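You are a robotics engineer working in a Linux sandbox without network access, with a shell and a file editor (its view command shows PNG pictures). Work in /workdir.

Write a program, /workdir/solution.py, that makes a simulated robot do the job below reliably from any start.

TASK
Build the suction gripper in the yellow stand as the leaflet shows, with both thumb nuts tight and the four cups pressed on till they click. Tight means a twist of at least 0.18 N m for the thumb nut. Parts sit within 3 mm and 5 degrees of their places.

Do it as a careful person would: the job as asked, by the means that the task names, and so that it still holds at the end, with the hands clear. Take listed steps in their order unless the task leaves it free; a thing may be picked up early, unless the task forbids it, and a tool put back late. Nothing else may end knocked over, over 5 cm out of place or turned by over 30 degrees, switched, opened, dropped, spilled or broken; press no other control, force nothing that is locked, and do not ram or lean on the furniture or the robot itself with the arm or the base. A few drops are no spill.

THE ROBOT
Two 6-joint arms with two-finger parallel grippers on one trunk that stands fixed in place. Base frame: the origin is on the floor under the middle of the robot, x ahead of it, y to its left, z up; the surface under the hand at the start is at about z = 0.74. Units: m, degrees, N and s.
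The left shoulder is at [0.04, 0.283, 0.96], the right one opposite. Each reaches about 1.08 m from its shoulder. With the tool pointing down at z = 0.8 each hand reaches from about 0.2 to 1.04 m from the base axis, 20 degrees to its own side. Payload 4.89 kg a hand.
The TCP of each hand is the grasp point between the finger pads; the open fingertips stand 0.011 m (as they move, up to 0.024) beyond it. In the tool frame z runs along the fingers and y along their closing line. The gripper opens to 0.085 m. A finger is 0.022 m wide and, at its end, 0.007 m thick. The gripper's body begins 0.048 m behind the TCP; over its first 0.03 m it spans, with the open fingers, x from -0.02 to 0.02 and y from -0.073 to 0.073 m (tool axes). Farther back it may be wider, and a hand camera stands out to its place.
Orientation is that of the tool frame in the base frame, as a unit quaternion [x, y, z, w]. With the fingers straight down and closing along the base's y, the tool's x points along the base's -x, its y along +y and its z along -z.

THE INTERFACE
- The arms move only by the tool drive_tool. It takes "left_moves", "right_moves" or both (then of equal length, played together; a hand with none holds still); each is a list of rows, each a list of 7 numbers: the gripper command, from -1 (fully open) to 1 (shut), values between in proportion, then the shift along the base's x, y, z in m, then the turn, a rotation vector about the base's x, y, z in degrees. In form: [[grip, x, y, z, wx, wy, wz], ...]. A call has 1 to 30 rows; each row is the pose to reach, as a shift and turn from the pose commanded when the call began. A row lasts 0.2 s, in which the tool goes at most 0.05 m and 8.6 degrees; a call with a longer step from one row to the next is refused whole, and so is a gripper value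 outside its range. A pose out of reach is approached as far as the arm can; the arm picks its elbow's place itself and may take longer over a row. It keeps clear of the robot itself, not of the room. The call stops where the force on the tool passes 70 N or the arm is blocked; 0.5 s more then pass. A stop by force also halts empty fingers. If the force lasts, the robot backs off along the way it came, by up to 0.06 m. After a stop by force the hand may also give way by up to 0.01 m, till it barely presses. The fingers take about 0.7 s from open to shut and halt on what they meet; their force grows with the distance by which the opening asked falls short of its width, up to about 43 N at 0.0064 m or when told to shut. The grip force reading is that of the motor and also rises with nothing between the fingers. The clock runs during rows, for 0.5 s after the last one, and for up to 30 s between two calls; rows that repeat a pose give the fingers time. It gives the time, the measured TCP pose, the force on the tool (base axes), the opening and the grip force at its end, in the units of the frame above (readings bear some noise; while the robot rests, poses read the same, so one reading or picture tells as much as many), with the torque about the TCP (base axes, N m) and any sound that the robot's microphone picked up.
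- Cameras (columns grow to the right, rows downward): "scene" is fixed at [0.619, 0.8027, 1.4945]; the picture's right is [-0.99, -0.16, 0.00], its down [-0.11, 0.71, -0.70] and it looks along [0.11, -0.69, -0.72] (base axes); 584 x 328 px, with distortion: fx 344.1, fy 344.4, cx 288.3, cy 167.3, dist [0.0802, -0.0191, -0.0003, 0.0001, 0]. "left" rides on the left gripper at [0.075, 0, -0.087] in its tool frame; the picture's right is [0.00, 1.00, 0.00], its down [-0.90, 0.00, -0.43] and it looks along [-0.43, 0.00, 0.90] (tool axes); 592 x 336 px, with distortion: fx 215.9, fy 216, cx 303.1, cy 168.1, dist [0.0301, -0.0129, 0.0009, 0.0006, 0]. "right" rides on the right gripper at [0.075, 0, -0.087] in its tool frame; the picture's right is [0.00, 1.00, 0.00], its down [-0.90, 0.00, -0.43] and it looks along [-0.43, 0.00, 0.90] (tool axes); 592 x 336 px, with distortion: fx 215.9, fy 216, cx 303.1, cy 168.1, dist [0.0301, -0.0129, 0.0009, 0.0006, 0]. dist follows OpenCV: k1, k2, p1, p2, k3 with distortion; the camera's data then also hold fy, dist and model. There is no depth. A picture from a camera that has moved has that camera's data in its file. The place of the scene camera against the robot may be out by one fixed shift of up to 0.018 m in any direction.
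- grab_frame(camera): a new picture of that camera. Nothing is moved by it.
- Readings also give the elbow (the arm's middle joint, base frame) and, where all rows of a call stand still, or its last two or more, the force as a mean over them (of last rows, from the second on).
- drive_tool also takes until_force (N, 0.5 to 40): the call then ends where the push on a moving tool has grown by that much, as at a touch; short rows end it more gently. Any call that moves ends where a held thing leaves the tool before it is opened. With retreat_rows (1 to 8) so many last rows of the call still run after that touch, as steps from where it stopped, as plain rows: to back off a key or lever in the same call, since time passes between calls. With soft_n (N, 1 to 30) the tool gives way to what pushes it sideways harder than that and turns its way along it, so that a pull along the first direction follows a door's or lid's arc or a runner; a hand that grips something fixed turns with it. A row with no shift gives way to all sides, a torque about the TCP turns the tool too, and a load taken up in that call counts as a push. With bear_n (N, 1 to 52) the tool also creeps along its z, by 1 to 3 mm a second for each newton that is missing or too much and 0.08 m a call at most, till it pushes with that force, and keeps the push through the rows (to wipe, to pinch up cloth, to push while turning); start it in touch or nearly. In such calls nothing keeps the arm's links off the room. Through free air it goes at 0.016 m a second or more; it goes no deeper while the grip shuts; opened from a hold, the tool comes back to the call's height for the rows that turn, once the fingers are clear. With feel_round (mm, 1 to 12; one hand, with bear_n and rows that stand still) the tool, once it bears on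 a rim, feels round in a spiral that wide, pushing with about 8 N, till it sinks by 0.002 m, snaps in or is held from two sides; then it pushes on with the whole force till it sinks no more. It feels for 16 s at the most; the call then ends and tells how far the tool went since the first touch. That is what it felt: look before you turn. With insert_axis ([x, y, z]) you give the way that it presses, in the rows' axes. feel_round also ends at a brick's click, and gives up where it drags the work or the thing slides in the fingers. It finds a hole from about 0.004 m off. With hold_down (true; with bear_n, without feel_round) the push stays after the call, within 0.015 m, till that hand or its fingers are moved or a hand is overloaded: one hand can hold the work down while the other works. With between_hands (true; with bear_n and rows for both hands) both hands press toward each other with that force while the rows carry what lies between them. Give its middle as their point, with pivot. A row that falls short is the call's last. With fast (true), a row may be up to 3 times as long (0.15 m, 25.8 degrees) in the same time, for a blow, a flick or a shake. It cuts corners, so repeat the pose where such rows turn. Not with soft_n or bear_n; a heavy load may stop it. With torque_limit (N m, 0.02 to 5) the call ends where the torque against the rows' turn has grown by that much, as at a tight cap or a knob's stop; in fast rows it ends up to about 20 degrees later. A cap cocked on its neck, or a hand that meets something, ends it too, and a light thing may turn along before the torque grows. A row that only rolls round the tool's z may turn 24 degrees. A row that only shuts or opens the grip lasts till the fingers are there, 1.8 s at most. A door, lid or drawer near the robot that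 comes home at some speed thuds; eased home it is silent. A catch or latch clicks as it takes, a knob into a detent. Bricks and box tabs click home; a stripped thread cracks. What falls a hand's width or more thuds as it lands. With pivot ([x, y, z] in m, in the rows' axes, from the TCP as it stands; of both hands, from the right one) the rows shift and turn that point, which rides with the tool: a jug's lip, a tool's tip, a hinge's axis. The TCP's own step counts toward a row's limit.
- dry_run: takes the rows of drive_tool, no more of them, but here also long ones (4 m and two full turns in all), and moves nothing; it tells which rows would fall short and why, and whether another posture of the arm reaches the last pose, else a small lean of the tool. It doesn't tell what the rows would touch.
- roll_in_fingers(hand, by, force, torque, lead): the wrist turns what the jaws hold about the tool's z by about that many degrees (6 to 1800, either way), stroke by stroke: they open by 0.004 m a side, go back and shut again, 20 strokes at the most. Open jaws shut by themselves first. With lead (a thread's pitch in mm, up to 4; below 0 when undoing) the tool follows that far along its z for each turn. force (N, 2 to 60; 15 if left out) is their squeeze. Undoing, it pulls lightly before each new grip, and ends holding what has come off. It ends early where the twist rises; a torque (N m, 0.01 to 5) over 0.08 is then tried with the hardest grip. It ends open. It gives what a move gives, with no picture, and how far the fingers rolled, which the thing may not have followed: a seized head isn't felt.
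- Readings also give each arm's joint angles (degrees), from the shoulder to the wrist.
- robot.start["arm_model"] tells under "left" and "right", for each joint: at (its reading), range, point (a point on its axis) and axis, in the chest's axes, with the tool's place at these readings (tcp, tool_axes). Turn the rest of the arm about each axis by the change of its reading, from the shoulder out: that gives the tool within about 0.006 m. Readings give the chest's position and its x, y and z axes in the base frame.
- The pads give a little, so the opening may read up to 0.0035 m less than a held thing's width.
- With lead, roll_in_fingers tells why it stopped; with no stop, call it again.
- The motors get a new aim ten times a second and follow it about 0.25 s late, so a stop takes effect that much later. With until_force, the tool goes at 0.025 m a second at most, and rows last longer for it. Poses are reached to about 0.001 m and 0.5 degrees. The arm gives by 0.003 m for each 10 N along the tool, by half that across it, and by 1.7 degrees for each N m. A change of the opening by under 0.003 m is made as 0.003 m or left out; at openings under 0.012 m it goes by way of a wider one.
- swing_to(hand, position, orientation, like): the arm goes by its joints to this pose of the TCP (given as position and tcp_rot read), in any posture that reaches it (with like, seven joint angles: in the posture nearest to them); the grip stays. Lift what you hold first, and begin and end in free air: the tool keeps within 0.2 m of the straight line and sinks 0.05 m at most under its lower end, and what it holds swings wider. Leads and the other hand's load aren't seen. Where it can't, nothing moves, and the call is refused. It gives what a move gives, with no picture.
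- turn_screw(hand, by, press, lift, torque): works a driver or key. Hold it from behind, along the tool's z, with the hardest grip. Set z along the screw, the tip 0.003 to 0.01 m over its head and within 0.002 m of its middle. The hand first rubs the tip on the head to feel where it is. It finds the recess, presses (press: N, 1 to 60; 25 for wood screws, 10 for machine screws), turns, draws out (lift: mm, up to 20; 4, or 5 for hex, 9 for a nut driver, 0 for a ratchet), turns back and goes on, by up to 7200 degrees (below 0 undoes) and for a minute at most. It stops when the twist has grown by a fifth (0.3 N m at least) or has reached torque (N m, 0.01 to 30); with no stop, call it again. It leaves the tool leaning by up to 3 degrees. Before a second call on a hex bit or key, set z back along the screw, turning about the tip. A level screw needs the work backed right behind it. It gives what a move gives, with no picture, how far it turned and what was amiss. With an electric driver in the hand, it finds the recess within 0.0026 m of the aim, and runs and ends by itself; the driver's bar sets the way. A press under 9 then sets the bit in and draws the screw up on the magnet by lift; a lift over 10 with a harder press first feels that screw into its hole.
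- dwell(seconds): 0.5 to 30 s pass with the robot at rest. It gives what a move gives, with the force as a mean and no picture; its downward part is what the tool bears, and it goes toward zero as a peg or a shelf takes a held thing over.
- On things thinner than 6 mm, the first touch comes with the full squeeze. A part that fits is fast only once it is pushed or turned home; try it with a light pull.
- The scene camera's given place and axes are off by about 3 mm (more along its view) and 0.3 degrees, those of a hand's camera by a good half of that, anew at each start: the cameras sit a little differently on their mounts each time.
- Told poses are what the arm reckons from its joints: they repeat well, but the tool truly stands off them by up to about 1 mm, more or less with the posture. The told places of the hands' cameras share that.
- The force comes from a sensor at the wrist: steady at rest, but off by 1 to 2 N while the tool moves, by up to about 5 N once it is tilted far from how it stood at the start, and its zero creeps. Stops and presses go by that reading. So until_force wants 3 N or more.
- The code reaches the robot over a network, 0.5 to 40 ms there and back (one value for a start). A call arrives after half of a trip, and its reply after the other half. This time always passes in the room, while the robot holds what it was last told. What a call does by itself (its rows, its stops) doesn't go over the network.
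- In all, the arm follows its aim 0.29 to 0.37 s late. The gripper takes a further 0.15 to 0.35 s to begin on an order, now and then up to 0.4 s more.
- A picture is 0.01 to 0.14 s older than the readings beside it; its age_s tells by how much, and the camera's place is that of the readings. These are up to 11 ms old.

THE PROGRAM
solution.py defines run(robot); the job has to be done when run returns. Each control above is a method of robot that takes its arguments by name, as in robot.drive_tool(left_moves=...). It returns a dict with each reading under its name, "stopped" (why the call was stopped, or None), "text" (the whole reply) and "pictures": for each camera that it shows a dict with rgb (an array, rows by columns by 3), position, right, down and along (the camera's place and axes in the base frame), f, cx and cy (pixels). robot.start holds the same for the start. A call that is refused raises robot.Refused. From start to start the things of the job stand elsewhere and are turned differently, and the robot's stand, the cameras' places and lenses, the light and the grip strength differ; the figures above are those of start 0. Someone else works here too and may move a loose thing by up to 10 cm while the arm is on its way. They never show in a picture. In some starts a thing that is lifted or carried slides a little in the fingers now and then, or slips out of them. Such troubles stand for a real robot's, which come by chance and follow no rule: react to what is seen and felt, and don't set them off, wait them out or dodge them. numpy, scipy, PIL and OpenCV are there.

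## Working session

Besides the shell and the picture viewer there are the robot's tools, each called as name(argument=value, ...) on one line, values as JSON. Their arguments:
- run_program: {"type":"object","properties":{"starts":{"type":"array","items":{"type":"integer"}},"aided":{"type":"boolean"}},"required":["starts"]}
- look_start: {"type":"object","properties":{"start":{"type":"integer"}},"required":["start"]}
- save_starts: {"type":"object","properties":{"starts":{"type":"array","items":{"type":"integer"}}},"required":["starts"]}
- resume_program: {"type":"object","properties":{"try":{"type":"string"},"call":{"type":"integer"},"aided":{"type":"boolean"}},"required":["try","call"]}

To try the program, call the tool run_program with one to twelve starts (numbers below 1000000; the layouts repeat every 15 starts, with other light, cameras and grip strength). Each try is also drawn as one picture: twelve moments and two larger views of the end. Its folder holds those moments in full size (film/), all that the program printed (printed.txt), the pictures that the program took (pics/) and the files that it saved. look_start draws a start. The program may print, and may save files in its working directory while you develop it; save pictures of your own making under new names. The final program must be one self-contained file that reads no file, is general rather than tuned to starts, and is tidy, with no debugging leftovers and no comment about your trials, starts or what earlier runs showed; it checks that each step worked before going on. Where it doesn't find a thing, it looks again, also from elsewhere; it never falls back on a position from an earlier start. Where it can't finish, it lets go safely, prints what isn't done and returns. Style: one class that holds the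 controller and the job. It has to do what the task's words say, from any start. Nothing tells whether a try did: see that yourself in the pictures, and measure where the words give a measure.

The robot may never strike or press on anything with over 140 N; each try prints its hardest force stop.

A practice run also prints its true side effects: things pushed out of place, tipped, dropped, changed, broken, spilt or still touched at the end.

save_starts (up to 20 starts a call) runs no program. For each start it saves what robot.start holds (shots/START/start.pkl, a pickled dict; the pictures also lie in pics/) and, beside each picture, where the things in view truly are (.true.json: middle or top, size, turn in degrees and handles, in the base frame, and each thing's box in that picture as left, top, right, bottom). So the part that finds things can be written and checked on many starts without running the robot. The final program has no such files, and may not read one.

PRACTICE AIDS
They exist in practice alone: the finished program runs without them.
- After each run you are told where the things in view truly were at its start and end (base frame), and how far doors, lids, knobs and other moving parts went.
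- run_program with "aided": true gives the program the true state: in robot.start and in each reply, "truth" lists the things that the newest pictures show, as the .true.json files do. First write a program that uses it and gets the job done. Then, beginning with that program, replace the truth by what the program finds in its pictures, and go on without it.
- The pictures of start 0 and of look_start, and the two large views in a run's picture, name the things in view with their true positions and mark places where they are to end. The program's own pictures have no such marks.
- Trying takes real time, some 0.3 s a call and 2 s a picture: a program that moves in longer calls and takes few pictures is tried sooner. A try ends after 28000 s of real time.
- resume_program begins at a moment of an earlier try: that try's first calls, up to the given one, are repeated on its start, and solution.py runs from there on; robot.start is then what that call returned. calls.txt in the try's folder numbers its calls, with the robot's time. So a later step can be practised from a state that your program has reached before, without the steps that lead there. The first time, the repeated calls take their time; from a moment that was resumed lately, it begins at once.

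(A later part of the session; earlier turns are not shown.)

```bash
cd /workdir; cat src/p4_builder.py
```

```text
# ---------------------------------------------------------------- the robot at work

# Poses (x, y, z, yaw, tilt) from which the hand cameras overlook the table, and where an idle hand waits.
OVERLOOK = {"left": [(0.715, 0.45, 0.953, 0, 0), (0.88, 0.45, 0.984, 0, 20), (0.86, 0.132, 0.987, -10, 22), (0.715, 0.15, 0.953, 0, 0)],
            "right": [(0.715, -0.3, 0.953, 0, 0), (0.88, -0.3, 0.984, 0, 20), (0.86, -0.062, 0.987, 10, 22), (0.715, -0.08, 0.953, 0, 0)]}
PARKED = {hand: (0.58, 0.45 * side, 1.05, 0, 0) for hand, side in SIDE.items()}
HINT, PRESENT, LIKELY, SURE = 0.07, 0.15, 0.25, 0.45
NUT_TORQUE, NUT_PITCH = 0.25, 1.0
LIP_OPENING, LIP_FORCE = 30 * MM, 26


def apart_from(things, others):
    return [thing for thing in things if all(thing is not other for other in others)]


class Stuck(Exception):
    """The job can't be taken any further."""


class GripperBuilder:
    """Moves the arms, keeps track of the things on the table and works through the leaflet."""

    def __init__(self, robot):
        self.robot, self.reading = robot, robot.start
        self.opening = dict.fromkeys(SIDE, OPEN)
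        self.mount = dict.fromkeys(SIDE, CAMERA_PLACE)
        self.table_colour = {}
        self.parked, self.holding = set(), None
        self.bumps, self.clicked = 0, False
        self.things, self.built = [], []
        self.top = np.ones(CELLS.shape[:2], bool)
        self.ground = height_map([]) + 0.1

    # -------------------------------------------------------- moving

    def tool(self, hand):
        frame = pose(self.reading[hand + "_position"])
        frame[:3, :3] = Rotation.from_quat(self.reading[hand + "_tcp_rot"]).as_matrix()
        return frame

    def width(self, hand):
        return self.reading[hand + "_gripper_width"]

    def drive(self, hand, frames, **options):
        """Runs the tool through these poses; returns why it was stopped, or None."""
        grip = float(np.clip(1 - 2 * self.opening[hand] / OPEN, -1, 1))
        for first in range(0, len(frames), 22):
            here = self.tool(hand)
            rows = [[grip, *(frame - here)[:3, 3].tolist(), *turn_between(here, frame).tolist()] for frame in frames[first:first + 22]]
            self.reading = self.robot.drive_tool(**{hand + "_moves": rows}, **options)
            self.clicked |= "snap" in self.reading["text"]
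            stopped = self.reading["stopped"]
            if stopped:
                if not options: self.note('STOPPED', stopped[14:90], self.tool(hand)[:3, 3], self.reading[hand + "_ft_force"]) #dbg
                self.bumps += not options and "left the tool" not in stopped
                if self.bumps > 2:
                    raise Stuck("the arm keeps meeting something")
                return stopped
        return None

    def follow(self, hand, states, **options):
        return self.drive(hand, [pose_of(state) for state in [*states, states[-1]]], **options)

    def line(self, hand, goal, pace=0.02, **options):
        return self.follow(hand, between(state_of(hand, self.tool(hand)), state_of(hand, goal), pace), **options)

    def rise(self, hand, height=HOVER):
        return self.line(hand, raised(self.tool(hand), height))

    def settle(self, hand, goal):
        """Brings the tool to the pose exactly.  The arm ignores tiny moves, so each correction starts with a hop."""
        stopped = self.line(hand, goal)
        for _ in range(2):
            if not stopped and apart(self.tool(hand), goal) > 0.3 * MM:
                stopped = self.line(hand, raised(goal, 6 * MM)) or self.line(hand, goal)
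        return stopped

    def jaws(self, hand, opening):
        self.opening[hand] = opening
        self.drive(hand, [self.tool(hand)])

    def park(self, hand):
        self.parked, self.opening[hand] = set(SIDE), OPEN
        self.travel(hand, pose_of(PARKED[hand]))

    def travel(self, hand, goal, load=None):
        """Takes the hand, with the part that it holds, over everything to the pose; the other hand keeps away."""
        for other in set(SIDE) - {hand} - self.parked:
            self.park(other)
        self.parked = set(SIDE) - {hand}
        points = np.vstack([hand_points(round(width, 3))[0] for width in (self.width(hand), self.opening[hand])])
        if load:
            points = np.vstack([points, apply(load.held, filled(load.kind.bodies, 10 * MM))])
        return self.follow(hand, route(hand, self.tool(hand), goal, points, self.heights(load), 0.03 if load else 0.04))

    # -------------------------------------------------------- looking

    def known(self, kind=None):
        return [thing for thing in self.things if thing.frame is not None and (kind is None or thing.kind is kind)]

    def heights(self, *without):
        return height_map(apart_from(self.known(), without), self.ground)

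    def look(self, hand):
        picture = self.robot.grab_frame(camera=hand)["pictures"][hand]
        view = make_view(picture, self.tool(hand)[:3, 3], self.width(hand), self.mount[hand])
        if hand in self.table_colour:
            balance(view, self.table_colour[hand])
        self.saw(hand, picture, view) #dbg
        return view

    def overlook(self):
        """Views of the whole table.  The first ones also tell each camera's colours and its true place."""
        views = []
        for hand, states in OVERLOOK.items():
            self.opening[hand], own = OPEN, []
            for state in states:
                self.travel(hand, pose_of(state))
                own.append(self.look(hand))
            if hand not in self.table_colour:
                self.table_colour[hand] = table_colour(own)
                for view in own:
                    balance(view, self.table_colour[hand])
                self.mount[hand] = true_mount(own, self.width(hand))
                for view in own:
                    view.place = apply(view.tool, self.mount[hand])
            views += own
        return views

    def inspect(self, place, distance):
        """Views of a place from two sides."""
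        hand = min(SIDE, key=lambda hand: arm_posture(hand, tool_pose(place)).stretch)
        self.opening[hand], views = OPEN, []
        for yaw in (-50, 50):
            tool = viewpoint(hand, place, yaw, distance)
            points = apply(tool, hand_points(OPEN)[0])
            self.travel(hand, raised(tool, max((self.heights()[cell_of(points)] - points[:, 2]).max() + 20 * MM, 0)))
            views.append(self.look(hand))
        return views

    def find(self, views, kind, allowed, fallen=False, hints=()):
        """(likeness, pose) of what may be things of this kind that aren't known yet, the likeliest first."""
        taken, found = [middle(kind, thing.frame) for thing in self.known(kind)], []
        for score, frame in sightings(views, kind, allowed, height_map(self.known()), taken, fallen, hints):
            if score > HINT and is_new(kind, frame, taken):
                if score > 0.2: self.note('  found', kind.name, score, middle(kind, frame), lean(frame)) #dbg
                taken.append(middle(kind, frame))
                found.append((score, frame))
        return found

    def spot(self, part, views, allowed, fallen=True):
        """Tries to find the part in these views, with a closer look at each place where they only hint at it."""
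        for score, frame in self.find(views, part.kind, allowed & (self.ground < TABLE + 0.09), fallen)[:3]:
            if fallen or score < SURE + 0.1:
                place = middle(part.kind, frame)
                closer = self.inspect(place, 0.16 + part.kind.size[0] / 2)
                score, frame = (self.find(closer, part.kind, within(place, 0.03), fallen, [frame]) + [(0, None)])[0]
            if score > SURE - 0.1:
                part.frame = frame
                self.note('spotted', part.kind.name, score, middle(part.kind, frame), lean(frame)) #dbg
                return True
        return False

    def search(self, part, place):
        """Looks for a part round a place, then over the whole table, then patch by patch from close up."""
        part.frame, place = None, np.r_[place[:2], TABLE]
        self.note('SEARCH', part.kind.name, place) #dbg
        if self.spot(part, self.inspect(place, 0.25), self.top & within(place, 0.18)) or self.spot(part, self.overlook(), self.top):
            return
        patches = CELLS[44::64, 32::64][self.top[44::64, 32::64]]
        for patch in sorted(patches, key=lambda patch: np.linalg.norm(patch - place[:2])):
            if self.spot(part, self.inspect(np.r_[patch, TABLE], 0.2), self.top & within(patch, 0.13)):
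                return
        raise Stuck("no " + part.kind.name + " is to be seen")

    def survey(self):
        """Finds the stand and all the parts, and maps what else is in the way."""
        views = self.overlook()
        self.top = table_top(views)
        stand = Record(kind=STAND, frame=None)
        self.things.append(stand)
        self.built.append(stand)
        stand.frame = next((frame for score, frame in self.find(views, STAND, self.top) if score > LIKELY), None)
        if stand.frame is None:
            self.search(stand, CELLS[self.top].mean(axis=0))
        self.top = grown(self.top, 2) & within(stand.frame[:3, 3], 0.55)
        for kind, count in sorted([(BLOCK, 1)] + [(step.kind, len(step.seats)) for step in LEAFLET], key=lambda pair: pair[0].round):
            frames = [frame for score, frame in self.find(views, kind, self.top) if score > (SURE if kind.round else LIKELY if kind.handles else PRESENT)]
            self.things += [Record(kind=kind, frame=frame, misses=0) for frame in (frames + [None] * count)[:count]]
        self.things += [Record(kind=REST, frame=raised(gasket.frame, -REST.height)) for gasket in self.known(GASKET)]
        self.ground = surroundings(views, self.known(), stand.frame)
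        close = self.inspect(stand.frame[:3, 3], 0.2)
        stand.frame = fit(close, STAND, stand.frame, freedom((3, 3, 0), (0, 0, 1.5)), (5, 3))
        for part in self.things:
            if part.frame is None and part.kind.handles:
                if not (self.spot(part, close, within(stand.frame[:3, 3], 0.13), False) or self.spot(part, views, self.top, False)):
                    self.search(part, stand.frame[:3, 3])
        self.ground = surroundings(views, self.known(), stand.frame)

    # -------------------------------------------------------- handling

    def holds(self, move):
        return move.grip.width - move.grip.squeeze + MM < self.width(move.hand) < move.grip.width + 4 * MM

    def pick(self, part, move):
        """Has a last look at the part and grasps it; if it isn't where it was thought to be, finds it again."""
        hand, grip, kind = move.hand, move.grip, part.kind
        self.opening[hand] = grip.opening
        self.travel(hand, raised(move.pick, HOVER))
        view = self.look(hand)
        frame = fit([view], kind, part.frame, resting_ways(kind, part.frame, 6))
        self.note('hover', likeness([view], kind, frame), (frame - part.frame)[:2, 3] / MM, turn_between(part.frame, frame)[2]); self.shot('hover', view, kind, frame) #dbg
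        if likeness([view], kind, frame) > LIKELY:
            part.frame, goal = frame, frame @ inverse(move.held)
            if apart(goal, move.pick) > 5 * MM:
                return False
            self.line(hand, raised(goal, HOVER - 8 * MM))
            if not self.line(hand, goal, 5 * MM, until_force=8):
                self.jaws(hand, grip.width - grip.squeeze)
                self.note('grip', self.width(hand) / MM, self.reading[hand + "_gripper_force"], (self.tool(hand) - goal)[:3, 3] / MM) #dbg
                if self.holds(move):
                    view = self.look(hand)
                    across = view.tool[:3, 1]
                    frame = shifted(goal @ move.held, across * ((view.tool - goal)[:3, 3] @ across))
                    part.frame = fit([view], kind, frame, freedom((2, 0, 0), axes=np.c_[np.cross(across, UP), across, UP]), (4, 3))
                    part.held, part.misses, self.holding = inverse(view.tool) @ part.frame, 0, move
                    self.note('held', likeness([view], kind, part.frame), (part.held - move.held)[:3, 3] / MM); self.shot('held', view, kind, part.frame) #dbg
                    return True
            else: self.note('BLOCKED', (self.tool(hand) - goal)[:3, 3] / MM) #dbg
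            self.let_go(move)
        part.misses += 1
        self.search(part, middle(kind, part.frame))
        return False

    def let_go(self, move):
        self.jaws(move.hand, max(move.grip.release, self.opening[move.hand]))
        self.holding = None
        if abs(self.tool(move.hand)[2, 1]) > 0.5:
            self.line(move.hand, self.tool(move.hand) @ pose((0, 0, -35 * MM)), 5 * MM)
        self.rise(move.hand)

    def carry(self, part, move, target, height):
        """Brings the part this high over its target and sees how it now sits in the fingers.
        Returns the tool pose that would put it there, or None if it was lost."""
        hand, kind = move.hand, part.kind
        if self.travel(hand, raised(target @ inverse(part.held), height), part) or not self.holds(move):
            self.note('LOST', kind.name, self.width(hand) / MM, 'thud' in self.reading["text"]) #dbg
            return None
        view = self.look(hand)
        frame = view.tool @ part.held
        ways = freedom((0, 0, 5)) if kind.round else freedom((3, 3, 5), (move.grip.bank / 4, 3, 5), frame[:3, :3])
        frame = fit([view], kind, frame, ways, (8, 6, 4, 3))
        self.note('in hand', likeness([view], kind, frame), (frame - view.tool @ part.held)[:3, 3] / MM, turn_between(view.tool @ part.held, frame)); self.shot('inhand', view, kind, frame) #dbg
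        part.held = inverse(view.tool) @ frame
        return target @ inverse(part.held)

    def put_down(self, part, move, target):
        """Sets the held part down at the target; if it was lost on the way, finds it again."""
        hand = move.hand
        goal = self.carry(part, move, target, HOVER)
        if goal is not None and not self.line(hand, raised(goal, HOVER - 6 * MM)):
            self.line(hand, raised(goal, 12 * MM), 5 * MM, until_force=3) or self.line(hand, raised(goal, -3 * MM), 1.5 * MM, until_force=3)
            self.note('put down', (self.tool(hand) - goal)[:3, 3] / MM) #dbg
        arrived = goal is not None and self.holds(move) and abs((self.tool(hand) - goal)[2, 3]) < 8 * MM
        place = middle(part.kind, self.tool(hand) @ part.held)
        self.let_go(move)
        part.frame = target
        if move.rough or not arrived:
            self.search(part, place)

    def relocate(self, part, move):
        """Makes a move that doesn't end in the part's seat."""
        if not self.pick(part, move):
            return
        if move.drags:
            self.line(move.hand, shifted(self.tool(move.hand), (move.put - move.pick)[:3, 3] + 2 * MM * UP), 5 * MM, until_force=15)
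            place = middle(part.kind, self.tool(move.hand) @ part.held)
            self.let_go(move)
            self.search(part, place)
        else:
            self.put_down(part, move, move.put @ move.held)

    def set_aside(self, part, place):
        """Moves a part to a free spot away from the place; False if there is no way to."""
        move = plan_move(part, self.heights(part), self.top & ~within(place[:3, 3], 0.14), self.built[0].frame)
        self.note('PLAN aside', part.kind.name, self.brief(move)) #dbg
        if move:
            self.relocate(part, move)
        return bool(move)

    def make_way(self, part, step, target):
        """Sets aside one of the neighbours that keep the hand from the part; False if that is of no use."""
        neighbours = [other for other in apart_from(self.loose(), [part]) if apart(other.frame, part.frame) < 0.1 + other.kind.size[0]]
        neighbours.sort(key=lambda other: (not other.kind.round, apart(other.frame, part.frame)))
        for count in range(1, len(neighbours) + 1):
            if plan_move(part, self.heights(part, *neighbours[:count]), self.top, target, step):
                return any(self.set_aside(other, part.frame) for other in neighbours[count - 1::-1])
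        return False

    # -------------------------------------------------------- fitting the parts

    def sight(self, step, host, move):
        """Aims the move by a look at the host from where the hand will be with the part."""
        self.opening[move.hand] = OPEN
        self.travel(move.hand, raised(move.put, step.entry + 12 * MM))
        below = self.built[:[id(thing) for thing in self.built].index(id(host)) + 1]
        others = [Record(kind=getattr(thing, "showing", thing.kind), frame=thing.frame)
                  for thing in apart_from(self.known(), below) if thing.kind.handles]
        for look in (lambda: [self.look(move.hand)], lambda: self.inspect(host.frame[:3, 3], 0.2)):
            views = [masked(view, others) for view in look()]
            frame = fit(views, host.kind, host.frame, freedom((3, 3, 0.3), (0.2, 0.2, 1.5)), (5, 3))
            if likeness(views, host.kind, frame) > PRESENT:
                break
        else:
            raise Stuck("the " + host.kind.name + " is no longer in its place")
        view = views[0] #dbg
        seat, change = (move.put @ move.held)[:3, 3], frame @ inverse(host.frame)
        self.note('sight', likeness([view], host.kind, frame), (apply(change, seat) - seat) / MM, turn_between(host.frame, frame)); self.shot('sight', view, host.kind, frame) #dbg
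        change = pose((*apply(change, seat)[:2], seat[2]), (0, 0, heading(change))) @ pose(-seat)
        host.frame, move.put = change @ host.frame, change @ move.put

    def push(self, hand, goal, force, done):
        """Pushes down towards the tool pose and, if that hasn't done it, feels round for the way in."""
        self.line(hand, raised(goal, -(6 + 0.8 * force) * MM), 2 * MM, until_force=force)
        self.note('pressed', (self.tool(hand) - goal)[:3, 3] / MM, self.reading[hand + "_ft_force"], done()) #dbg
        if not done():
            self.drive(hand, [self.tool(hand)] * 4, bear_n=max(force + 4, 9), feel_round=4, insert_axis=[0, 0, -1])
            self.note('FELT', (self.tool(hand) - goal)[:3, 3] / MM, self.reading[hand + "_ft_force"], done(), (self.reading["stopped"] or '')[28:70]) #dbg
        return done()

    def press(self, step, move, goal):
        """Presses the held part in; True if it is still held and has sunk to the tool pose."""
        def done():
            return (self.tool(move.hand) - goal)[2, 3] < step.slack or not self.holds(move)

        return self.push(move.hand, goal, step.force, done) and self.holds(move)

    def click(self, move):
        """Presses a cup, which is round again now that it is let go, home by its lip with the fingertips."""
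        self.opening[move.hand] = LIP_OPENING
        lip = raised(move.put, CUP.height - move.grip.floor)
        self.travel(move.hand, raised(lip, 20 * MM))
        clicked = self.push(move.hand, lip, LIP_FORCE, lambda: self.clicked)
        self.rise(move.hand, 30 * MM)
        return clicked

    def tighten(self, part, move):
        """Takes the nut, which sits on its stud, squarely by the head and runs it down until it is tight."""
        hand = move.hand
        goal = raised(self.tool(hand), (self.tool(hand) @ (part.held - move.held))[2, 3])
        self.jaws(hand, move.grip.release)
        self.line(hand, goal, 2 * MM, until_force=8)
        for _ in range(5):
            if self.quick: self.reading = self.robot.roll_in_fingers(hand=hand, by=200, force=20, torque=0.25, lead=1.0); return True #dbg
            self.reading = self.robot.roll_in_fingers(hand=hand, by=1800, force=20, torque=NUT_TORQUE, lead=NUT_PITCH)
            self.note('rolled', self.reading["stopped"], (self.tool(hand) - goal)[:3, 3] / MM) #dbg
            if self.reading["stopped"]:
                return "torque asked" in self.reading["stopped"]
        return False

    def sits(self, part, step, target, home, views):
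        """Whether the views show the part in its seat or, unless it was felt to be home, over it; that becomes its pose."""
        kind = step.showing
        ways = freedom((0.4, 0.4, 3)) if kind.round else freedom((2, 2, 2), (0, 0, 1))
        frames = [fit(views, kind, raised(target, height), ways, (5, 3)) for height in np.linspace(0, step.slack if home else step.entry, 3)]
        score, frame = max(((likeness(views, kind, frame), frame) for frame in frames), key=lambda pair: pair[0])
        self.note('sits', score, (frame - target)[:3, 3] / MM); self.shot('sits', views[0], kind, frame) #dbg
        part.frame = frame
        return score > (PRESENT if home else LIKELY)

    def insert(self, part, step, move):
        """Puts the held part into its seat and checks that it is home."""
        hand, kind, target = move.hand, part.kind, move.put @ move.held
        engaged, self.clicked = apart(part.frame, target) < 3 * MM, False
        home = engaged and self.press(step, move, raised(self.tool(hand), (target - part.frame)[2, 3]))
        for _ in range(2):
            goal = self.carry(part, move, target, step.entry + 22 * MM) if self.holds(move) and not home else None
            if goal is not None and not self.settle(hand, raised(goal, step.entry + 5 * MM)):
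                home = self.press(step, move, goal)
        if self.holds(move) and not (home or engaged):
            self.put_down(part, move, part.frame)
            return False
        place = middle(kind, self.tool(hand) @ part.held)
        if home and kind is NUT:
            home = self.tighten(part, move)
        self.let_go(move)
        if np.linalg.norm((place - target[:3, 3])[:2]) < 0.04:
            if self.sits(part, step, target, home, [self.look(hand)]) or self.sits(part, step, target, home, self.inspect(target[:3, 3], 0.17)):
                return home and (kind is not CUP or self.click(move))
        self.search(part, place)
        return False

    def loose(self, kind=None):
        return [thing for thing in apart_from(self.known(kind), self.built) if thing.kind.handles]

    def install(self, step, seat):
        """Gets one more part of the step's kind into this seat.  One that has fallen on the work is taken first."""
        host = self.known(step.host)[0]
        for _ in range(20):
            target, parts = host.frame @ seat, sorted(self.loose(step.kind), key=lambda part: -part.frame[1, 3])
            parts = [part for part in parts if self.on_work(part)] or parts
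            moves = ((part, plan_move(part, self.heights(part), self.top, target, step)) for part in parts)
            part, move = next((pair for pair in moves if pair[1]), (None, None))
            self.note('PLAN', step.kind.name, self.brief(move)) #dbg
            if not move:
                if not any(self.make_way(part, step, target) for part in parts):
                    raise Stuck("the hand can't get at the " + step.kind.name)
            elif not move.final:
                self.relocate(part, move)
            else:
                if not self.on_work(part):
                    self.sight(step, host, move)
                if self.pick(part, move) and self.insert(part, step, move):
                    part.frame, part.showing = host.frame @ seat, step.showing
                    self.built.append(part)
                    return
        raise Stuck("the " + step.kind.name + " won't go home")

    # -------------------------------------------------------- the job

    def on_work(self, part):
        """Whether the part is in or over the housing's place."""
        return np.all(np.abs(apply(inverse(self.built[0].frame), middle(part.kind, part.frame))[:2]) < (0.135, 0.046))

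    def clear_stand(self):
        """Takes small parts out of the housing's place."""
        for _ in range(12):
            strays = [part for part in self.loose() if part.kind.round and self.on_work(part)]
            if not strays:
                return
            if not any(self.set_aside(part, self.built[0].frame) for part in strays):
                break
        raise Stuck("the stand can't be cleared")

    def build(self):
        self.survey()
        self.clear_stand()
        for step in LEAFLET:
            host = self.known(step.host)[0]
            for seat in sorted(step.seats, key=lambda seat: -(host.frame @ seat)[1, 3]):
                self.install(step, seat)

    def finish(self):
        """Sets down whatever is still held and takes both hands clear."""
        self.bumps = 0
        if self.holding:
            self.line(self.holding.hand, raised(self.tool(self.holding.hand), -0.3), 5 * MM, until_force=4)
            self.let_go(self.holding)
        for hand in set(SIDE) - self.parked:
            self.park(hand)

    def work(self):
        for task in (self.build, self.finish):
            try:
                task()
            except (Stuck, self.robot.Refused) as reason:
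                print("Stopped:", reason)
        for step in LEAFLET:
            missing = len(step.seats) - sum(part.kind is step.kind for part in self.built)
            if missing:
                print(f"Not done: {missing} x {step.kind.name}")


def run(robot):
    GripperBuilder(robot).work()
```

```bash
cd /workdir; cat src/p1_geometry.py; cat src/p3_planning.py
```

```text
"""Builds the four-cup suction gripper in the yellow stand, in the leaflet's order.

The hand cameras find the parts by colour and fit a model of each to its outline.  Every part is
then brought to its place by one loop: look, grasp, carry, look again, feel it in, check.  A part
that was moved, has slid in the fingers or has fallen is found again, stood up and taken anew.
Lengths are in metres, angles in degrees, poses are 4 x 4 matrices in the base frame.
"""
from functools import lru_cache
from types import SimpleNamespace as Record

import cv2
import numpy as np
from scipy.ndimage import binary_fill_holes, maximum_filter1d
from scipy.spatial.transform import Rotation

MM = 0.001
TABLE = 0.74
UP = np.array([0.0, 0.0, 1.0])
SIDE = {"left": 1, "right": -1}
OPEN = 85 * MM


def changed(record, **fields):
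    return Record(**{**vars(record), **fields})


# ---------------------------------------------------------------- poses

def pose(position=(0, 0, 0), turn=(0, 0, 0)):
    """A pose from a position and a rotation vector."""
    result = np.eye(4)
    result[:3, :3] = cv2.Rodrigues(np.radians(np.array(turn, float)))[0]
    result[:3, 3] = position
    return result


def apply(frame, points):
    return np.asarray(points, float) @ frame[:3, :3].T + frame[:3, 3]


def inverse(frame):
    return np.linalg.inv(frame)


def shifted(frame, shift):
    return pose(shift) @ frame


def raised(frame, height):
    return shifted(frame, height * UP)


def turn_between(start, end):
    """The rotation vector, in base axes, that takes one pose's axes to the other's."""
    return Rotation.from_matrix(end[:3, :3] @ start[:3, :3].T).as_rotvec(degrees=True)


def heading(frame):
    return np.degrees(np.arctan2(frame[1, 0], frame[0, 0]))


def lean(frame):
    return np.degrees(np.arccos(np.clip(frame[2, 2], -1, 1)))


def apart(first, second):
    """The level distance between two poses."""
    return np.linalg.norm(first[:2, 3] - second[:2, 3])


def wrapped(angle):
    return (angle + 180) % 360 - 180


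def tool_pose(position, yaw=0.0, tilt=0.0, bank=0.0):
    """Fingers down, leaning by tilt towards yaw, with the camera on the side they lean away from, and by bank sideways."""
    return pose(position, (0, 0, yaw)) @ pose(turn=(0, 180 - tilt, 0)) @ pose(turn=(-bank, 0, 0))


# ---------------------------------------------------------------- shapes (given in mm)

def box(x, y, z):
    return MM * np.array([(a, b, c) for a in x for b in y for c in z], float)


def ring(radius, z, x=0.0, count=20):
    angles = np.linspace(0, 2 * np.pi, count, endpoint=False)
    radius = radius * (1 + np.pi ** 2 / count ** 2 / 3)
    return MM * np.c_[x + radius * np.cos(angles), radius * np.sin(angles), np.full(count, z)]


def lathe(*profile, x=0.0):
    """The convex solid through these (height, radius) rings."""
    return np.vstack([ring(radius, z, x) for z, radius in profile])


def tip_reach(width):
    """How far the fingertips stand beyond the TCP at this opening."""
    return -0.03285 + np.sqrt(0.05715 ** 2 - (width / 2 - 0.0055) ** 2)


def finger_solids(width):
    """The gripper in the tool frame as convex solids: both fingers with their links, and the palm."""
    y, z = width / MM / 2, tip_reach(width) / MM
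    finger = [box((-11, 11), (y, y + 7.5), (z - 38, z)),
              np.vstack([box((-8, 8), (y + 7, y + 10), [z - 2]), box((-8, 8), (y + 7, y + 16), (z - 42, z - 16))]),
              box((-14, 14), (y + 3, y + 31), (z - 57, z - 39)),
              np.vstack([box((-20, 20), (y + 2, y + 14), (z - 51, z - 39)), box((-20, 20), (6, 19), (-83, -71))]),
              np.vstack([box((-14, 14), (y + 19, y + 31), (z - 57, z - 45)), box((-14, 14), (y / 4 + 44, y / 4 + 60), (-93, -70))])]
    return finger + [solid * (1, -1, 1) for solid in finger] + [box((-20, 20), (-24, 24), (-85, -52))]


def circle_marks(radius, z, x=0.0, y=0.0, count=28):
    """A circle's points on an upward face, each with the direction across the edge."""
    angles = np.linspace(0, 2 * np.pi, count, endpoint=False)
    across = np.c_[np.cos(angles), np.sin(angles), np.zeros(count)]
    return np.c_[MM * (radius * across + (x, y, z)), across]


def shape(name, solids, marks=(), key=0, handles=(), underside=()):
    """A thing as (colour, convex solid) pairs, with the rims of its holes; it is sought by the key solid's colour.
    The solids of its underside don't show clearly while it stands."""
    colours, bodies = zip(*solids, *underside)
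    corners = np.vstack(bodies)
    size = np.abs(corners[:, :2]).max(axis=0)
    return Record(name=name, colours=colours[:len(solids)], solids=bodies[:len(solids)], key=key, all_colours=colours, bodies=bodies,
                  marks=np.vstack([np.zeros((0, 6)), *marks]), handles=handles, height=corners[:, 2].max(), size=size,
                  round=size[0] < 1.1 * size[1], slab=max(bodies, key=lambda body: np.ptp(body, axis=0).prod()))


def handle(width, floor, squeeze=7, x=0, bank=0, top=0, play=14, price=0):
    """A place to grip: its width, the fingertips' least height and how much wider the fingers come in.
    Fingers that come in banked, for more reach, take one side with a fingertip and the other by its top edge."""
    side, slant = np.sign(bank), np.radians(abs(bank))
    across = width * np.cos(slant) + (top - floor) * np.sin(slant)
    stance = pose(MM * np.array([x, -side * width / 2, floor]), (bank, 0, 0)) @ pose(MM * np.array([0, side * across / 2, -floor]))
    return Record(width=across * MM, floor=floor * MM, squeeze=squeeze * MM, opening=(across + play) * MM,
                  release=(across + min(play, 8)) * MM, stance=stance, bank=bank, price=price + abs(bank) / 3 + abs(x) / 8)


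def upper_part(kind, height):
    """What shows of a shape that is sunk in this deep."""
    solids = [(c, np.maximum(s, (-1, -1, height))) for c, s in zip(kind.colours, kind.solids) if s[:, 2].max() > height + MM]
    return shape(kind.name, solids, [kind.marks], key=max(kind.key - len(kind.solids) + len(solids), 0))


def hexagon(flats, z, x):
    angles = np.radians(np.arange(30, 360, 60))
    return MM * np.array([(x + flats / 3 ** 0.5 * np.cos(a), flats / 3 ** 0.5 * np.sin(a), b) for a in angles for b in z])


STUDS, NIPPLES, BANKS = (-68, 68), (-102, -34, 34, 102), (0, -7, 7, -14, 14)
CRADLE = [box((55, 90), (-28, 28), (8, 12)), np.vstack([box((86, 90), (-34, 34), [12]), box((90, 94), (-34, 34), [34])]),
          *[np.vstack([box((55, 86), (24, 28), [12]), box((55, 86), (27, 32), [32])]) * (1, side, 1) for side in (1, -1)]]
STAND = shape("stand", [("yellow", box((-124.5, 124.5), (-42, 42), (0, 8)))]
              + [("yellow", solid * (end, 1, 1)) for solid in CRADLE for end in (1, -1)],
              [circle_marks(5, 8.5, x, y, 14) for x in (-111, 111) for y in (-28.5, 28.5)])
BLOCK = shape("parts block", [("white", box((-87, 87), (-57, 57), (4, 18)))])
REST = shape("gasket rest", [("bronze", box((-70, 70), (-14, 14), (0, 14)))]
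             + [("bronze", box(ends, (-34, 34), (0, 14))) for ends in ((-61, -47), (47, 61))])
BORES = [(0, 10.3), (-34, 8.3), (34, 8.3)]
HOUSING = shape("housing", [("dark", box((-85, 85), (-23, 23), (10, 40)))]
                + [("white", lathe((62, 2.9), (73, 2.9), (74, 2), x=x)) for x in STUDS],
                [circle_marks(radius, 40, x) for x, radius in BORES],
                handles=[handle(46, 13 if bank else 18, x=x, bank=bank, top=40) for bank in BANKS + (-21, 21) for x in (0, -16, 16)],
                underside=[("white", lathe((0, 20), (10, 20)))])
GASKET = shape("gasket", [("red", box((-85, 85), (-23, 23), (0, 4)))],
               [circle_marks(radius, 2, x) for x, radius in BORES] + [circle_marks(3.2, 2, x, count=14) for x in STUDS],
               handles=[handle(46, floor, 3.5, x, price=floor + 5) for floor in (-5, -1.5) for x in (0, -28, 28, -56, 56, -74, 74)])
BAR = shape("cup bar", [("white", box((-122, 122), (-23, 23), [18]))]
            + [("yellow", hexagon(23, (18, 21.6), x)) for x in NIPPLES]
            + [("yellow", lathe((21.6, 7.5), (31, 7.5), (32.5, 6.5), x=x)) for x in NIPPLES],
            [circle_marks(3.4, 18, x, count=14) for x in STUDS] + [circle_marks(4.6, 32.5, x, count=20) for x in NIPPLES], key=1,
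            handles=[handle(46, 2 if bank else 4, x=x, bank=bank, top=18) for bank in BANKS for x in (0, -16, 16)],
            underside=[("white", box((-122, 122), (-23, 23), (0, 18)))])
SILENCER = shape("silencer", [("cream", lathe((0, 9), (1, 10), (37.7, 10), (38.7, 9)))], handles=[handle(20, 27)])
CARTRIDGE = shape("cartridge", [("dull", lathe((0, 5), (2.8, 7.6), (24, 7.6))), ("green", lathe((24, 7.6), (37.2, 7.6), (38.2, 6.6)))],
                  key=1, handles=[handle(16, 27)])
NUT = shape("thumb nut", [("dark", lathe((0, 6.9), (0.7, 7.6), (15.5, 7.6))), ("dark", lathe((15.5, 12.6), (27.5, 12.6)))],
            key=1, handles=[handle(26, 17)])
STRAINER = shape("strainer", [("yellow", lathe((0, 2.4), (1, 3.4), (8.4, 3.4))), ("bronze", lathe((8.4, 5.9), (18.6, 5.9), (21.3, 3.2)))],
                 key=1, handles=[handle(13, 10)])
CUP = shape("cup", [("blue", lathe((0, 12.8), (12, 12.8))), ("blue", lathe((12, 13), (17.3, 17.1), (22, 13))),
                    ("blue", lathe((22, 13), (26.8, 17.1), (31, 13))), ("blue", lathe((31, 13), (39.2, 19.7), (39.7, 19.7)))],
            key=2, handles=[handle(40, 14, squeeze=12)])


def step(kind, host, places, seat, entry, force, tilt, sunk=0, slack=2.5):
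    """A line of the leaflet.  The part's foot goes to these places along its host and to the height seat in it,
    where it is hidden up to sunk.  It first meets something when entry higher, and is pressed with force to within
    slack of its seat; the tool may lean by tilt meanwhile."""
    return Record(kind=kind, host=host, seats=[pose((x * MM, 0, seat * MM)) for x in places], entry=entry * MM,
                  force=force, tilt=tilt, showing=upper_part(kind, sunk * MM), slack=slack * MM)


LEAFLET = [
    step(HOUSING, STAND, [0], 12, 22, 8, 20),
    step(SILENCER, HOUSING, [0], 16, 24, 6, 20, sunk=24),
    step(CARTRIDGE, HOUSING, (-34, 34), 16, 24, 6, 20, sunk=24),
    step(GASKET, HOUSING, [0], 40, 34, 4, 0, slack=7),
    step(BAR, GASKET, [0], 4, 30, 8, 10),
    step(NUT, BAR, STUDS, 18, 12, 5, 0, slack=8),
    step(STRAINER, BAR, NIPPLES, 24, 9, 4, 20, sunk=8.4),
    step(CUP, BAR, NIPPLES, 23, 23, 4, 20, slack=12),
]


# ---------------------------------------------------------------- room for the arm

REACH = 0.809
HOVER = 45 * MM
DICE = np.random.default_rng(0)


def arm_posture(hand, tool):
    """For this pose: how far the arm stretches, its last joint's angle, the way it points, and its wrist joints."""
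    shoulder = np.array([0.06, 0.42 * SIDE[hand], 0.96])
    wrist = tool[:3, 3] - 0.242 * tool[:3, 2]
    x, y, _ = wrist - shoulder
    bearing = np.arctan2(y, x) + SIDE[hand] * np.arcsin(0.134 / np.hypot(x, y))
    ahead, across = np.array([np.cos(bearing), np.sin(bearing), 0]), np.array([-np.sin(bearing), np.cos(bearing), 0])
    link = UP * (tool[:3, 2] @ ahead) - ahead * tool[2, 2]
    link /= np.linalg.norm(link)
    joints = [wrist, wrist - 0.1 * link, wrist - 0.1 * link + 0.134 * SIDE[hand] * across]
    return Record(stretch=np.linalg.norm(joints[2] - shoulder), ahead=ahead, joints=np.array(joints),
                  roll=np.degrees(np.arctan2(-tool[:3, 1] @ link, -tool[:3, 0] @ link)))


def filled(solids, spacing=5 * MM):
    """Points along the edges and diagonals of convex solids, about this far apart."""
    points = []
    for solid in solids:
        first, second = np.triu_indices(len(solid), 1)
        for share in np.linspace(0, 1, int(np.ptp(solid, axis=0).max() / spacing) + 2):
            points.append(solid[first] + share * (solid[second] - solid[first]))
    points = np.vstack([*solids, *points])
    return points[np.unique(np.round(points / spacing), axis=0, return_index=True)[1]]


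@lru_cache(maxsize=None)
def hand_points(width):
    """The hand at this opening as points in the tool frame, and the spare room that each should have."""
    fingers = finger_solids(width)
    bulk = [box((64, 96), (-18, 18), (-117, -82)), box((30, 64), (-15, 15), (-117, -97)), box((-55, -30), (-30, 30), (-140, -90))]
    groups = [filled(fingers[:2] + fingers[5:7]), filled(fingers[2:5] + fingers[7:], 10 * MM),
              np.vstack([filled(bulk, 10 * MM)] + [ring(40, z) for z in range(-95, -240, -15)])]
    return np.vstack(groups), np.repeat([0, 4 * MM, 8 * MM], [len(group) for group in groups])


def height_map(things, ground=None):
    """The top of whatever stands on each cell."""
    heights = np.full(CELLS.shape[:2], TABLE, np.float32)
    solids = [apply(thing.frame, solid) for thing in things for solid in thing.kind.bodies]
    for corners in sorted(solids, key=lambda corners: corners[:, 2].max()):
        spots = (corners[:, 1::-1] - CELLS[0, 0, ::-1]) / CELL
        cv2.fillConvexPoly(heights, cv2.convexHull(np.int32(np.round(spots * 8))), float(corners[:, 2].max()), shift=3)
    return heights if ground is None else np.maximum(heights, ground)


def distance_from(mask):
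    return cv2.distanceTransform(np.uint8(~mask), cv2.DIST_L2, 5) * CELL


def surroundings(views, things, stand):
    """Guessed heights of whatever else is on the table: the broader it is, the taller.  That suits the leaflet,
    which leans back behind the stand; other big things may overhang their fronts and get a wide berth."""
    for view in views:
        view.maps[("table",)] = np.maximum(colour_map(view, "table"), view.open & ~grown(masked(view, things).open, -2))
    bare = evidence(views, "table", CELLS, TABLE) > 0.4
    other = np.maximum.accumulate(grown(bare & table_top(views), -3), axis=0) & ~bare
    _, labels = cv2.connectedComponents(np.uint8(grown(grown(grown(other, 3), -8), 5)))
    big = sorted(set(labels[-1]) | set(labels[:, 0]) | set(labels[:, -1]), key=lambda label: distance_from(labels == label)[cell_of(stand[:3, 3])])
    big = [label for label in big if label]
    for label in big[:1]:
        other |= cv2.fillConvexPoly(np.uint8(other), cv2.convexHull(cv2.findNonZero(np.uint8(labels == label))), 1) > 0
    heights = np.minimum(3 * distance_from(~other), 0.3)
    for label in big[1:]:
        heights[distance_from((labels == label) | np.roll(labels == label, -14, axis=0) & (CELLS[..., 0] < 1)) < 38 * MM] = 0.3
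    return TABLE + heights


def room_in(heights):
    """At each level over the table, each cell's distance from what reaches that level."""
    return np.array([distance_from(heights > TABLE + level * CELL + MM / 2) for level in range(50)]) - CELL / 2


def clearance(room, points, spare):
    """The least sideways gap that these points keep beyond their spare room; below zero if they touch."""
    levels = (points[:, 2] - spare - TABLE) / CELL
    if levels.min() < 0:
        return -1.0
    return (room[(np.minimum(levels, len(room) - 1).astype(int), *cell_of(points))] - spare).min()


def rating(hand, tool, width, room):
    """How well a pose suits the arm and the room round it; None if it can't be taken from straight above."""
    arm = arm_posture(hand, tool)
    stretch = arm_posture(hand, raised(tool, HOVER)).stretch
    if stretch > REACH or abs(arm.roll) > 165:
        return None
    points, spare = hand_points(width)
    gap = min(clearance(room, apply(tool, points), spare), clearance(room, arm.joints, 0.06))
    if gap < MM:
        return None
    return 10 * np.sqrt(min(gap / (12 * MM), 1)) - abs(arm.roll) / 150 - max(stretch - 0.79, 0) * 60


# ---------------------------------------------------------------- paths

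def state_of(hand, tool):
    """A tool pose as (x, y, z, yaw, tilt, bank), with yaw wound as the arm's last joint is."""
    yaw = np.degrees(np.arctan2(-tool[1, 0], -tool[0, 0]))
    tilt, bank = np.degrees([np.arcsin(-tool[2, 0]), np.arctan2(tool[2, 1], -tool[2, 2])])
    roll = arm_posture(hand, tool).roll
    return np.array([*tool[:3, 3], roll + wrapped(yaw - roll), tilt, bank])


def pose_of(state):
    return tool_pose(state[:3], *state[3:])


def between(first, second, pace):
    """The states after the first, up to the second, in steps that one row can take."""
    change = second - first
    count = max(np.linalg.norm(change[:3]) / pace, np.linalg.norm(change[3:]) / 7.5, 1)
    return np.linspace(first, second, int(np.ceil(count)) + 1)[1:]


def route(hand, start, goal, points, heights, pace):
    """States that lift these points of the tool frame, take them over everything on the way and lower them."""
    first, last = state_of(hand, start), state_of(hand, goal)
    states = np.vstack([first, between(first, last, pace)])
    heights = cv2.dilate(heights, cv2.getStructuringElement(cv2.MORPH_ELLIPSE, (13, 13)))
    for _ in range(3):
        needed = []
        for state in states:
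            arm = arm_posture(hand, pose_of(state))
            state[:3] -= arm.ahead * max(arm.stretch - REACH - 2 * MM, 0)
            placed = np.vstack([apply(pose_of(state), points), arm.joints - 0.05 * UP])
            needed.append(state[2] + (heights[cell_of(placed)] - placed[:, 2]).max() + 20 * MM)
        needed = np.maximum(maximum_filter1d(needed, 3), states[:, 2])
        states[:, 2] = np.minimum(np.maximum.accumulate(needed), np.maximum.accumulate(needed[::-1])[::-1])
    lifted, lowered = (np.r_[end[:2], min(end[2] + HOVER, over[2]), end[3:]] for end, over in ((first, states[0]), (last, states[-1])))
    corners = [first, lifted, *states, lowered, last]
    return np.vstack([last] if np.allclose(corners, last) else
                     [between(a, b, pace) for a, b in zip(corners, corners[1:]) if not np.allclose(a, b)])


def viewpoint(hand, place, yaw, distance):
    """The tool pose whose camera sees the place at a slant from about this far."""
    for tilt in range(20, 40, 5):
        tool = tool_pose((0, 0, 0), yaw, tilt)
        tool = shifted(tool, place - apply(tool, CAMERA_PLACE + distance * np.array([-0.35, 0, 0.94])))
        arm = arm_posture(hand, tool)
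        if arm.stretch < REACH:
            break
    return shifted(tool, -arm.ahead * max(arm.stretch - REACH, 0))


# ---------------------------------------------------------------- grips

def grip_pose(grip, tilt, floor, depth):
    """The tool in the frame of a handle: the pads' lowest corner at floor, the other past the axis (by depth, if given)."""
    sine, cosine = np.sin(np.radians(abs(tilt))), abs(np.cos(np.radians(tilt)))
    past = depth or MM * (22 * cosine - 11 * (1 - abs(tilt) / 45))
    tip = (np.sign(tilt) * (past - 11 * MM * cosine), 0, floor + 11 * MM * sine)
    return tool_pose(tip, 0, tilt) @ pose((0, 0, -tip_reach(grip.width - grip.squeeze / 3)))


def grip_frames(kind, frame, grip):
    """The handle's frames, one for each spin that leaves a part of this kind looking the same; None has no such spin."""
    if kind and kind.round and lying(frame):
        spins = np.degrees(np.arctan2(frame[2, 1], frame[2, 0])) + np.array([0, 180])
    else:
        spins = range(0, 360, 360 if not kind else 15 if kind.round else 180)
    return [frame @ pose(turn=(0, 0, spin)) @ grip.stance for spin in spins]


def best_move(kind, frame, goals, grips, tilts, room):
    """The best way to take the part from this pose to one of the (pose, cost) goals in a single grip, or None.
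    grips are (handle, floor, depth) as grip_pose takes them."""
    best = None
    for grip, floor, depth in grips:
        starts = grip_frames(kind, frame, grip)
        ends = [(end, cost) for goal, cost in goals for end in grip_frames(kind, goal, grip)]
        for hand, tilt in ((hand, tilt) for tilt in sorted(tilts, key=abs) for hand in SIDE):
            price = grip.price + min(abs(tilt), abs(abs(tilt) - 90)) / 8 + (3 if depth else 0)
            if best and best.score > 20 - price:
                continue
            held = grip_pose(grip, tilt, floor, depth)
            picks = [(rating(hand, start @ held, grip.opening, room), start @ held) for start in starts]
            picks = [(score, state_of(hand, pick)[3], pick) for score, pick in picks if score is not None]
            for end, cost in ends if picks else ():
                score = rating(hand, raised(end @ held, 3 * MM), grip.release, room)
                if score is None:
                    continue
                last_yaw = state_of(hand, end @ held)[3]
                total, pick = max(((score + other - abs(yaw - last_yaw) / 150 - price - cost, pick)
                                   for other, yaw, pick in picks), key=lambda pair: pair[0])
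                if not best or total > best.score:
                    best = Record(score=total, hand=hand, grip=grip, pick=pick, put=end @ held, held=inverse(pick) @ frame,
                                  final=False, rough=False, drags=False)
    return best


def graspable(kind, frame, grips, tilts, room):
    """Whether a hand has ample room for one of these grips on the part in this pose."""
    return any((rating(hand, start @ grip_pose(grip, tilt, floor, depth), grip.opening, room) or 0) > 4
               for grip, floor, depth in grips for start in grip_frames(kind, frame, grip) for tilt in tilts for hand in SIDE)


def standing_grips(kind, frame, depths=(None,)):
    return [(grip, max(grip.floor, TABLE - frame[2, 3]), depth) for grip in kind.handles for depth in depths]


def free_spots(kind, frame, heights, top, next_place, hands):
    """Places on the table with room for the part, where one of these hands can take it from above, as goals."""
    free = distance_from((heights > TABLE + MM) | ~grown(top, -8))
    spots = CELLS[::4, ::4].reshape(-1, 2)
    reach = np.min([np.hypot(spots[:, 0] - 0.06, spots[:, 1] - 0.42 * SIDE[hand]) for hand in hands], axis=0)
    way = np.linalg.norm(spots - frame[:2, 3], axis=1) + np.linalg.norm(spots - next_place[:2, 3], axis=1)
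    goals = []
    for yaw in [0] if kind.round else heading(frame) + np.arange(-45, 46, 15):
        spine = apply(pose(turn=(0, 0, yaw)), np.linspace(-1, 1, 9)[:, None] * (kind.size[0] - kind.size[1], 0, 0))
        gap = free[cell_of(spots[:, None] + spine[:, :2])].min(axis=1) - kind.size[1]
        cost = np.where((reach < 0.89) & (gap > 12 * MM), 8 * way + 150 * np.maximum(45 * MM - gap, 0), np.inf)
        for _ in range(8 if kind.round else 3):
            choice = np.argmin(cost)
            if np.isfinite(cost[choice]):
                goals.append((pose((*spots[choice], TABLE), (0, 0, yaw)), cost[choice]))
            cost[np.linalg.norm(spots - spots[choice], axis=1) < 0.09] = np.inf
    least = min((cost for _, cost in goals), default=0)
    return [(goal, cost - least) for goal, cost in goals]


def turning_grip(kind, from_foot):
    """The grip on a round part that lets the fingers both stand it on one end and lay it down."""
    key = kind.solids[kind.key]
    height = kind.height - key[:, 2].mean() if from_foot else key[:, 2].mean()
    return kind.handles[0], max(height - 14 * MM, 1.5 * MM), key[:, 0].max() - 1.5 * MM


def righting_move(kind, frame, spots, room):
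    """The move that stands a fallen round part on one of the spots, else one that lays it there so that the next can."""
    grip, slanted, crosswise = turning_grip(kind, False), range(-60, 61, 5), [*range(-130, -60, 10), *range(70, 131, 10)]
    move = lying(frame) and best_move(kind, frame, spots, [grip], slanted, room)
    if move:
        return move
    goals = [(goal, cost) for spot, cost in spots for goal in attitudes(kind, spot)[2:] if graspable(kind, goal, [grip], (-45, 45), room)]
    if lying(frame):
        return best_move(kind, frame, goals, [grip], crosswise, room)
    goals = [(flipped(kind, goal), cost) for goal, cost in goals]
    move = best_move(kind, flipped(kind, frame), goals, [turning_grip(kind, True)], slanted, room)
    return move and changed(move, held=flipped(kind, move.held))


def rough_move(frame, blocks, goals, tilts, room):
    """The best move that takes the part as one of these plain blocks, each a pose with its handles,
    and leaves it to settle as it will.  The prices vary a little, so that a grip that has failed isn't just repeated."""
    moves, extras = [], DICE.uniform(0, 5, len(blocks[0][1]))
    for block, grips in [(block @ pose(turn=(0, 0, spin)), grips) for block, grips in blocks for spin in (0, 180)]:
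        ends = [(goal @ inverse(frame) @ block, cost) for goal, cost in goals]
        grips = [(changed(grip, price=grip.price + extra), grip.floor, None) for grip, extra in zip(grips, extras)]
        move = best_move(None, block, ends, grips, tilts, room)
        if move:
            moves.append(changed(move, held=move.held @ inverse(block) @ frame, rough=True))
    return max(moves, key=lambda move: move.score, default=None)


def rescue_move(kind, frame, spots, room):
    """Any grip from above that gets a round part out into the open as it lies."""
    foot = pose((*middle(kind, frame)[:2], lowest(kind, frame)))
    least, blocks = (kind.handles[0].width - kind.handles[0].squeeze) / MM, []
    for yaw in range(0, 180, 15):
        block = foot @ pose(turn=(0, 0, yaw))
        _, half, top = np.abs(apply(inverse(block) @ frame, np.vstack(kind.solids))).max(axis=0) / MM
        askew = abs(np.sin(2 * np.arccos(np.clip(frame[:3, 2] @ block[:3, 1], -1, 1))))
        blocks.append((block, [handle(2 * half, share * top, 2 * half - 0.6 * least, x, play=play,
                                      price=10 * share + abs(x) / 4 + 5 * askew + (14 - play) / 4)
                               for share in (0.15, 0.4, 0.65) for x in (0, -5, 5, -9, 9) for play in (14, 6)]))
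    goals = [(spot @ pose(turn=(0, 0, yaw)) @ inverse(foot) @ frame, cost) for spot, cost in spots[:4] for yaw in range(0, 360, 90)]
    return rough_move(frame, blocks, goals, range(-40, 41, 10), room)


def tumbling_move(kind, frame, spots, room):
    """Takes a long part that has rolled over by its upper edge and leans it on the table, so that it drops onto its foot."""
    side, (_, half, thickness) = np.sign(frame[2, 1]), kind.solids[0].max(axis=0)
    block = frame @ pose((0, -side * half, thickness / 2), (-side * 90, 0, 0))
    grips = [handle(thickness / MM, 2 * half / MM - depth, x=x / MM, price=4 - depth / 4)
             for depth in (16, 10) for x in {grip.stance[0, 3] for grip in kind.handles}]
    leaning = pose(turn=(side * (34 if kind is HOUSING else 50), 0, 0))
    goals = [(spot @ pose(turn=(0, 0, yaw)) @ raised(leaning, -lowest(kind, leaning)), cost) for spot, cost in spots for yaw in (0, 180)]
    return rough_move(frame, [(block, grips)], goals, range(-30, 31, 10), room)


def dragging_move(kind, frame, top, room):
    """Drags a long part, taken wherever the fingers get at it, straight to where it can be grasped properly."""
    points, goals, blocks = apply(raised(frame, 2 * MM), filled(kind.bodies, 10 * MM)), [], []
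    levels, thickness = np.clip((points[:, 2] - TABLE) / CELL, 0, len(room) - 1).astype(int), np.ptp(kind.slab[:, 2]) / MM
    for way in ring(15, 0, count=18):
        touching = np.sum(room[(levels, *cell_of(points))] < 0)
        for count in range(1, 9):
            cells = cell_of(points + count * way)
            if np.sum(room[(levels, *cells)] < 0) > touching or not top[cells].all():
                break
            level = pose((*(middle(kind, frame) + count * way)[:2], TABLE), (0, 0, heading(frame)))
            if count > 1 and room[0][cells].min() > 0 and graspable(kind, level, standing_grips(kind, level), (0, -20, 20), room):
                goals.append((shifted(frame, count * way), count / 2 - 100 * min(room[0][cells].min(), 0.03)))
    for x in np.linspace(-1, 1, 11) * (kind.size[0] - 9 * MM):
        section = apply(frame, kind.slab * (0, 1, 1) + (x, 0, 0))
        block = pose((*section.mean(axis=0)[:2], max(section[:, 2].min(), TABLE)), (0, 0, heading(frame)))
        width, height = np.ptp(section @ block[:3, 1:3], axis=0) / MM
        height, squeeze = (height, width - thickness + 7) if rolled_over(frame) else (thickness * frame[2, 2], kind.handles[0].squeeze / MM)
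        blocks.append((block, [handle(width, share * height, squeeze, play=play, price=5 * share + (14 - play) / 4)
                               for share in (0, 0.3, 0.6) for play in (14, 6)]))
    move = rough_move(frame, blocks, sorted(goals, key=lambda goal: goal[1])[:8], range(-40, 41, 10), room)
    return move and changed(move, drags=True)


def plan_move(part, heights, top, seat, step=None):
    """The move that takes the part to its seat, else one that leaves it where and how a later move can, or None.
    A part that the fingers have missed twice is first taken roughly."""
    kind, frame, room, roughly = part.kind, part.frame, room_in(heights), part.misses % 3 == 2
    standing = upright(frame) if kind.round else not rolled_over(frame)
    if standing and step and not roughly:
        move = best_move(kind, frame, [(seat, 0)], standing_grips(kind, frame), range(-step.tilt, step.tilt + 1, 10), room)
        if move:
            return changed(move, final=True)
    over_seat = tool_pose(seat[:3, 3] + (HOVER + kind.handles[0].floor + 27 * MM) * UP)
    hands = [hand for hand in SIDE if arm_posture(hand, over_seat).stretch < REACH] or list(SIDE)
    spots = free_spots(kind, frame, heights, top, seat, hands)
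    if standing:
        grips = standing_grips(kind, pose(TABLE * UP), (None, 5 * MM) if kind.round else [None])
        move = best_move(kind, frame, spots, grips, range(-45, 46, 5), room)
    else:
        move = (righting_move if kind.round else tumbling_move)(kind, frame, spots, room)
    if roughly or not move:
        return (rescue_move(kind, frame, spots, room) if kind.round else dragging_move(kind, frame, top, room)) or move
    return move
```

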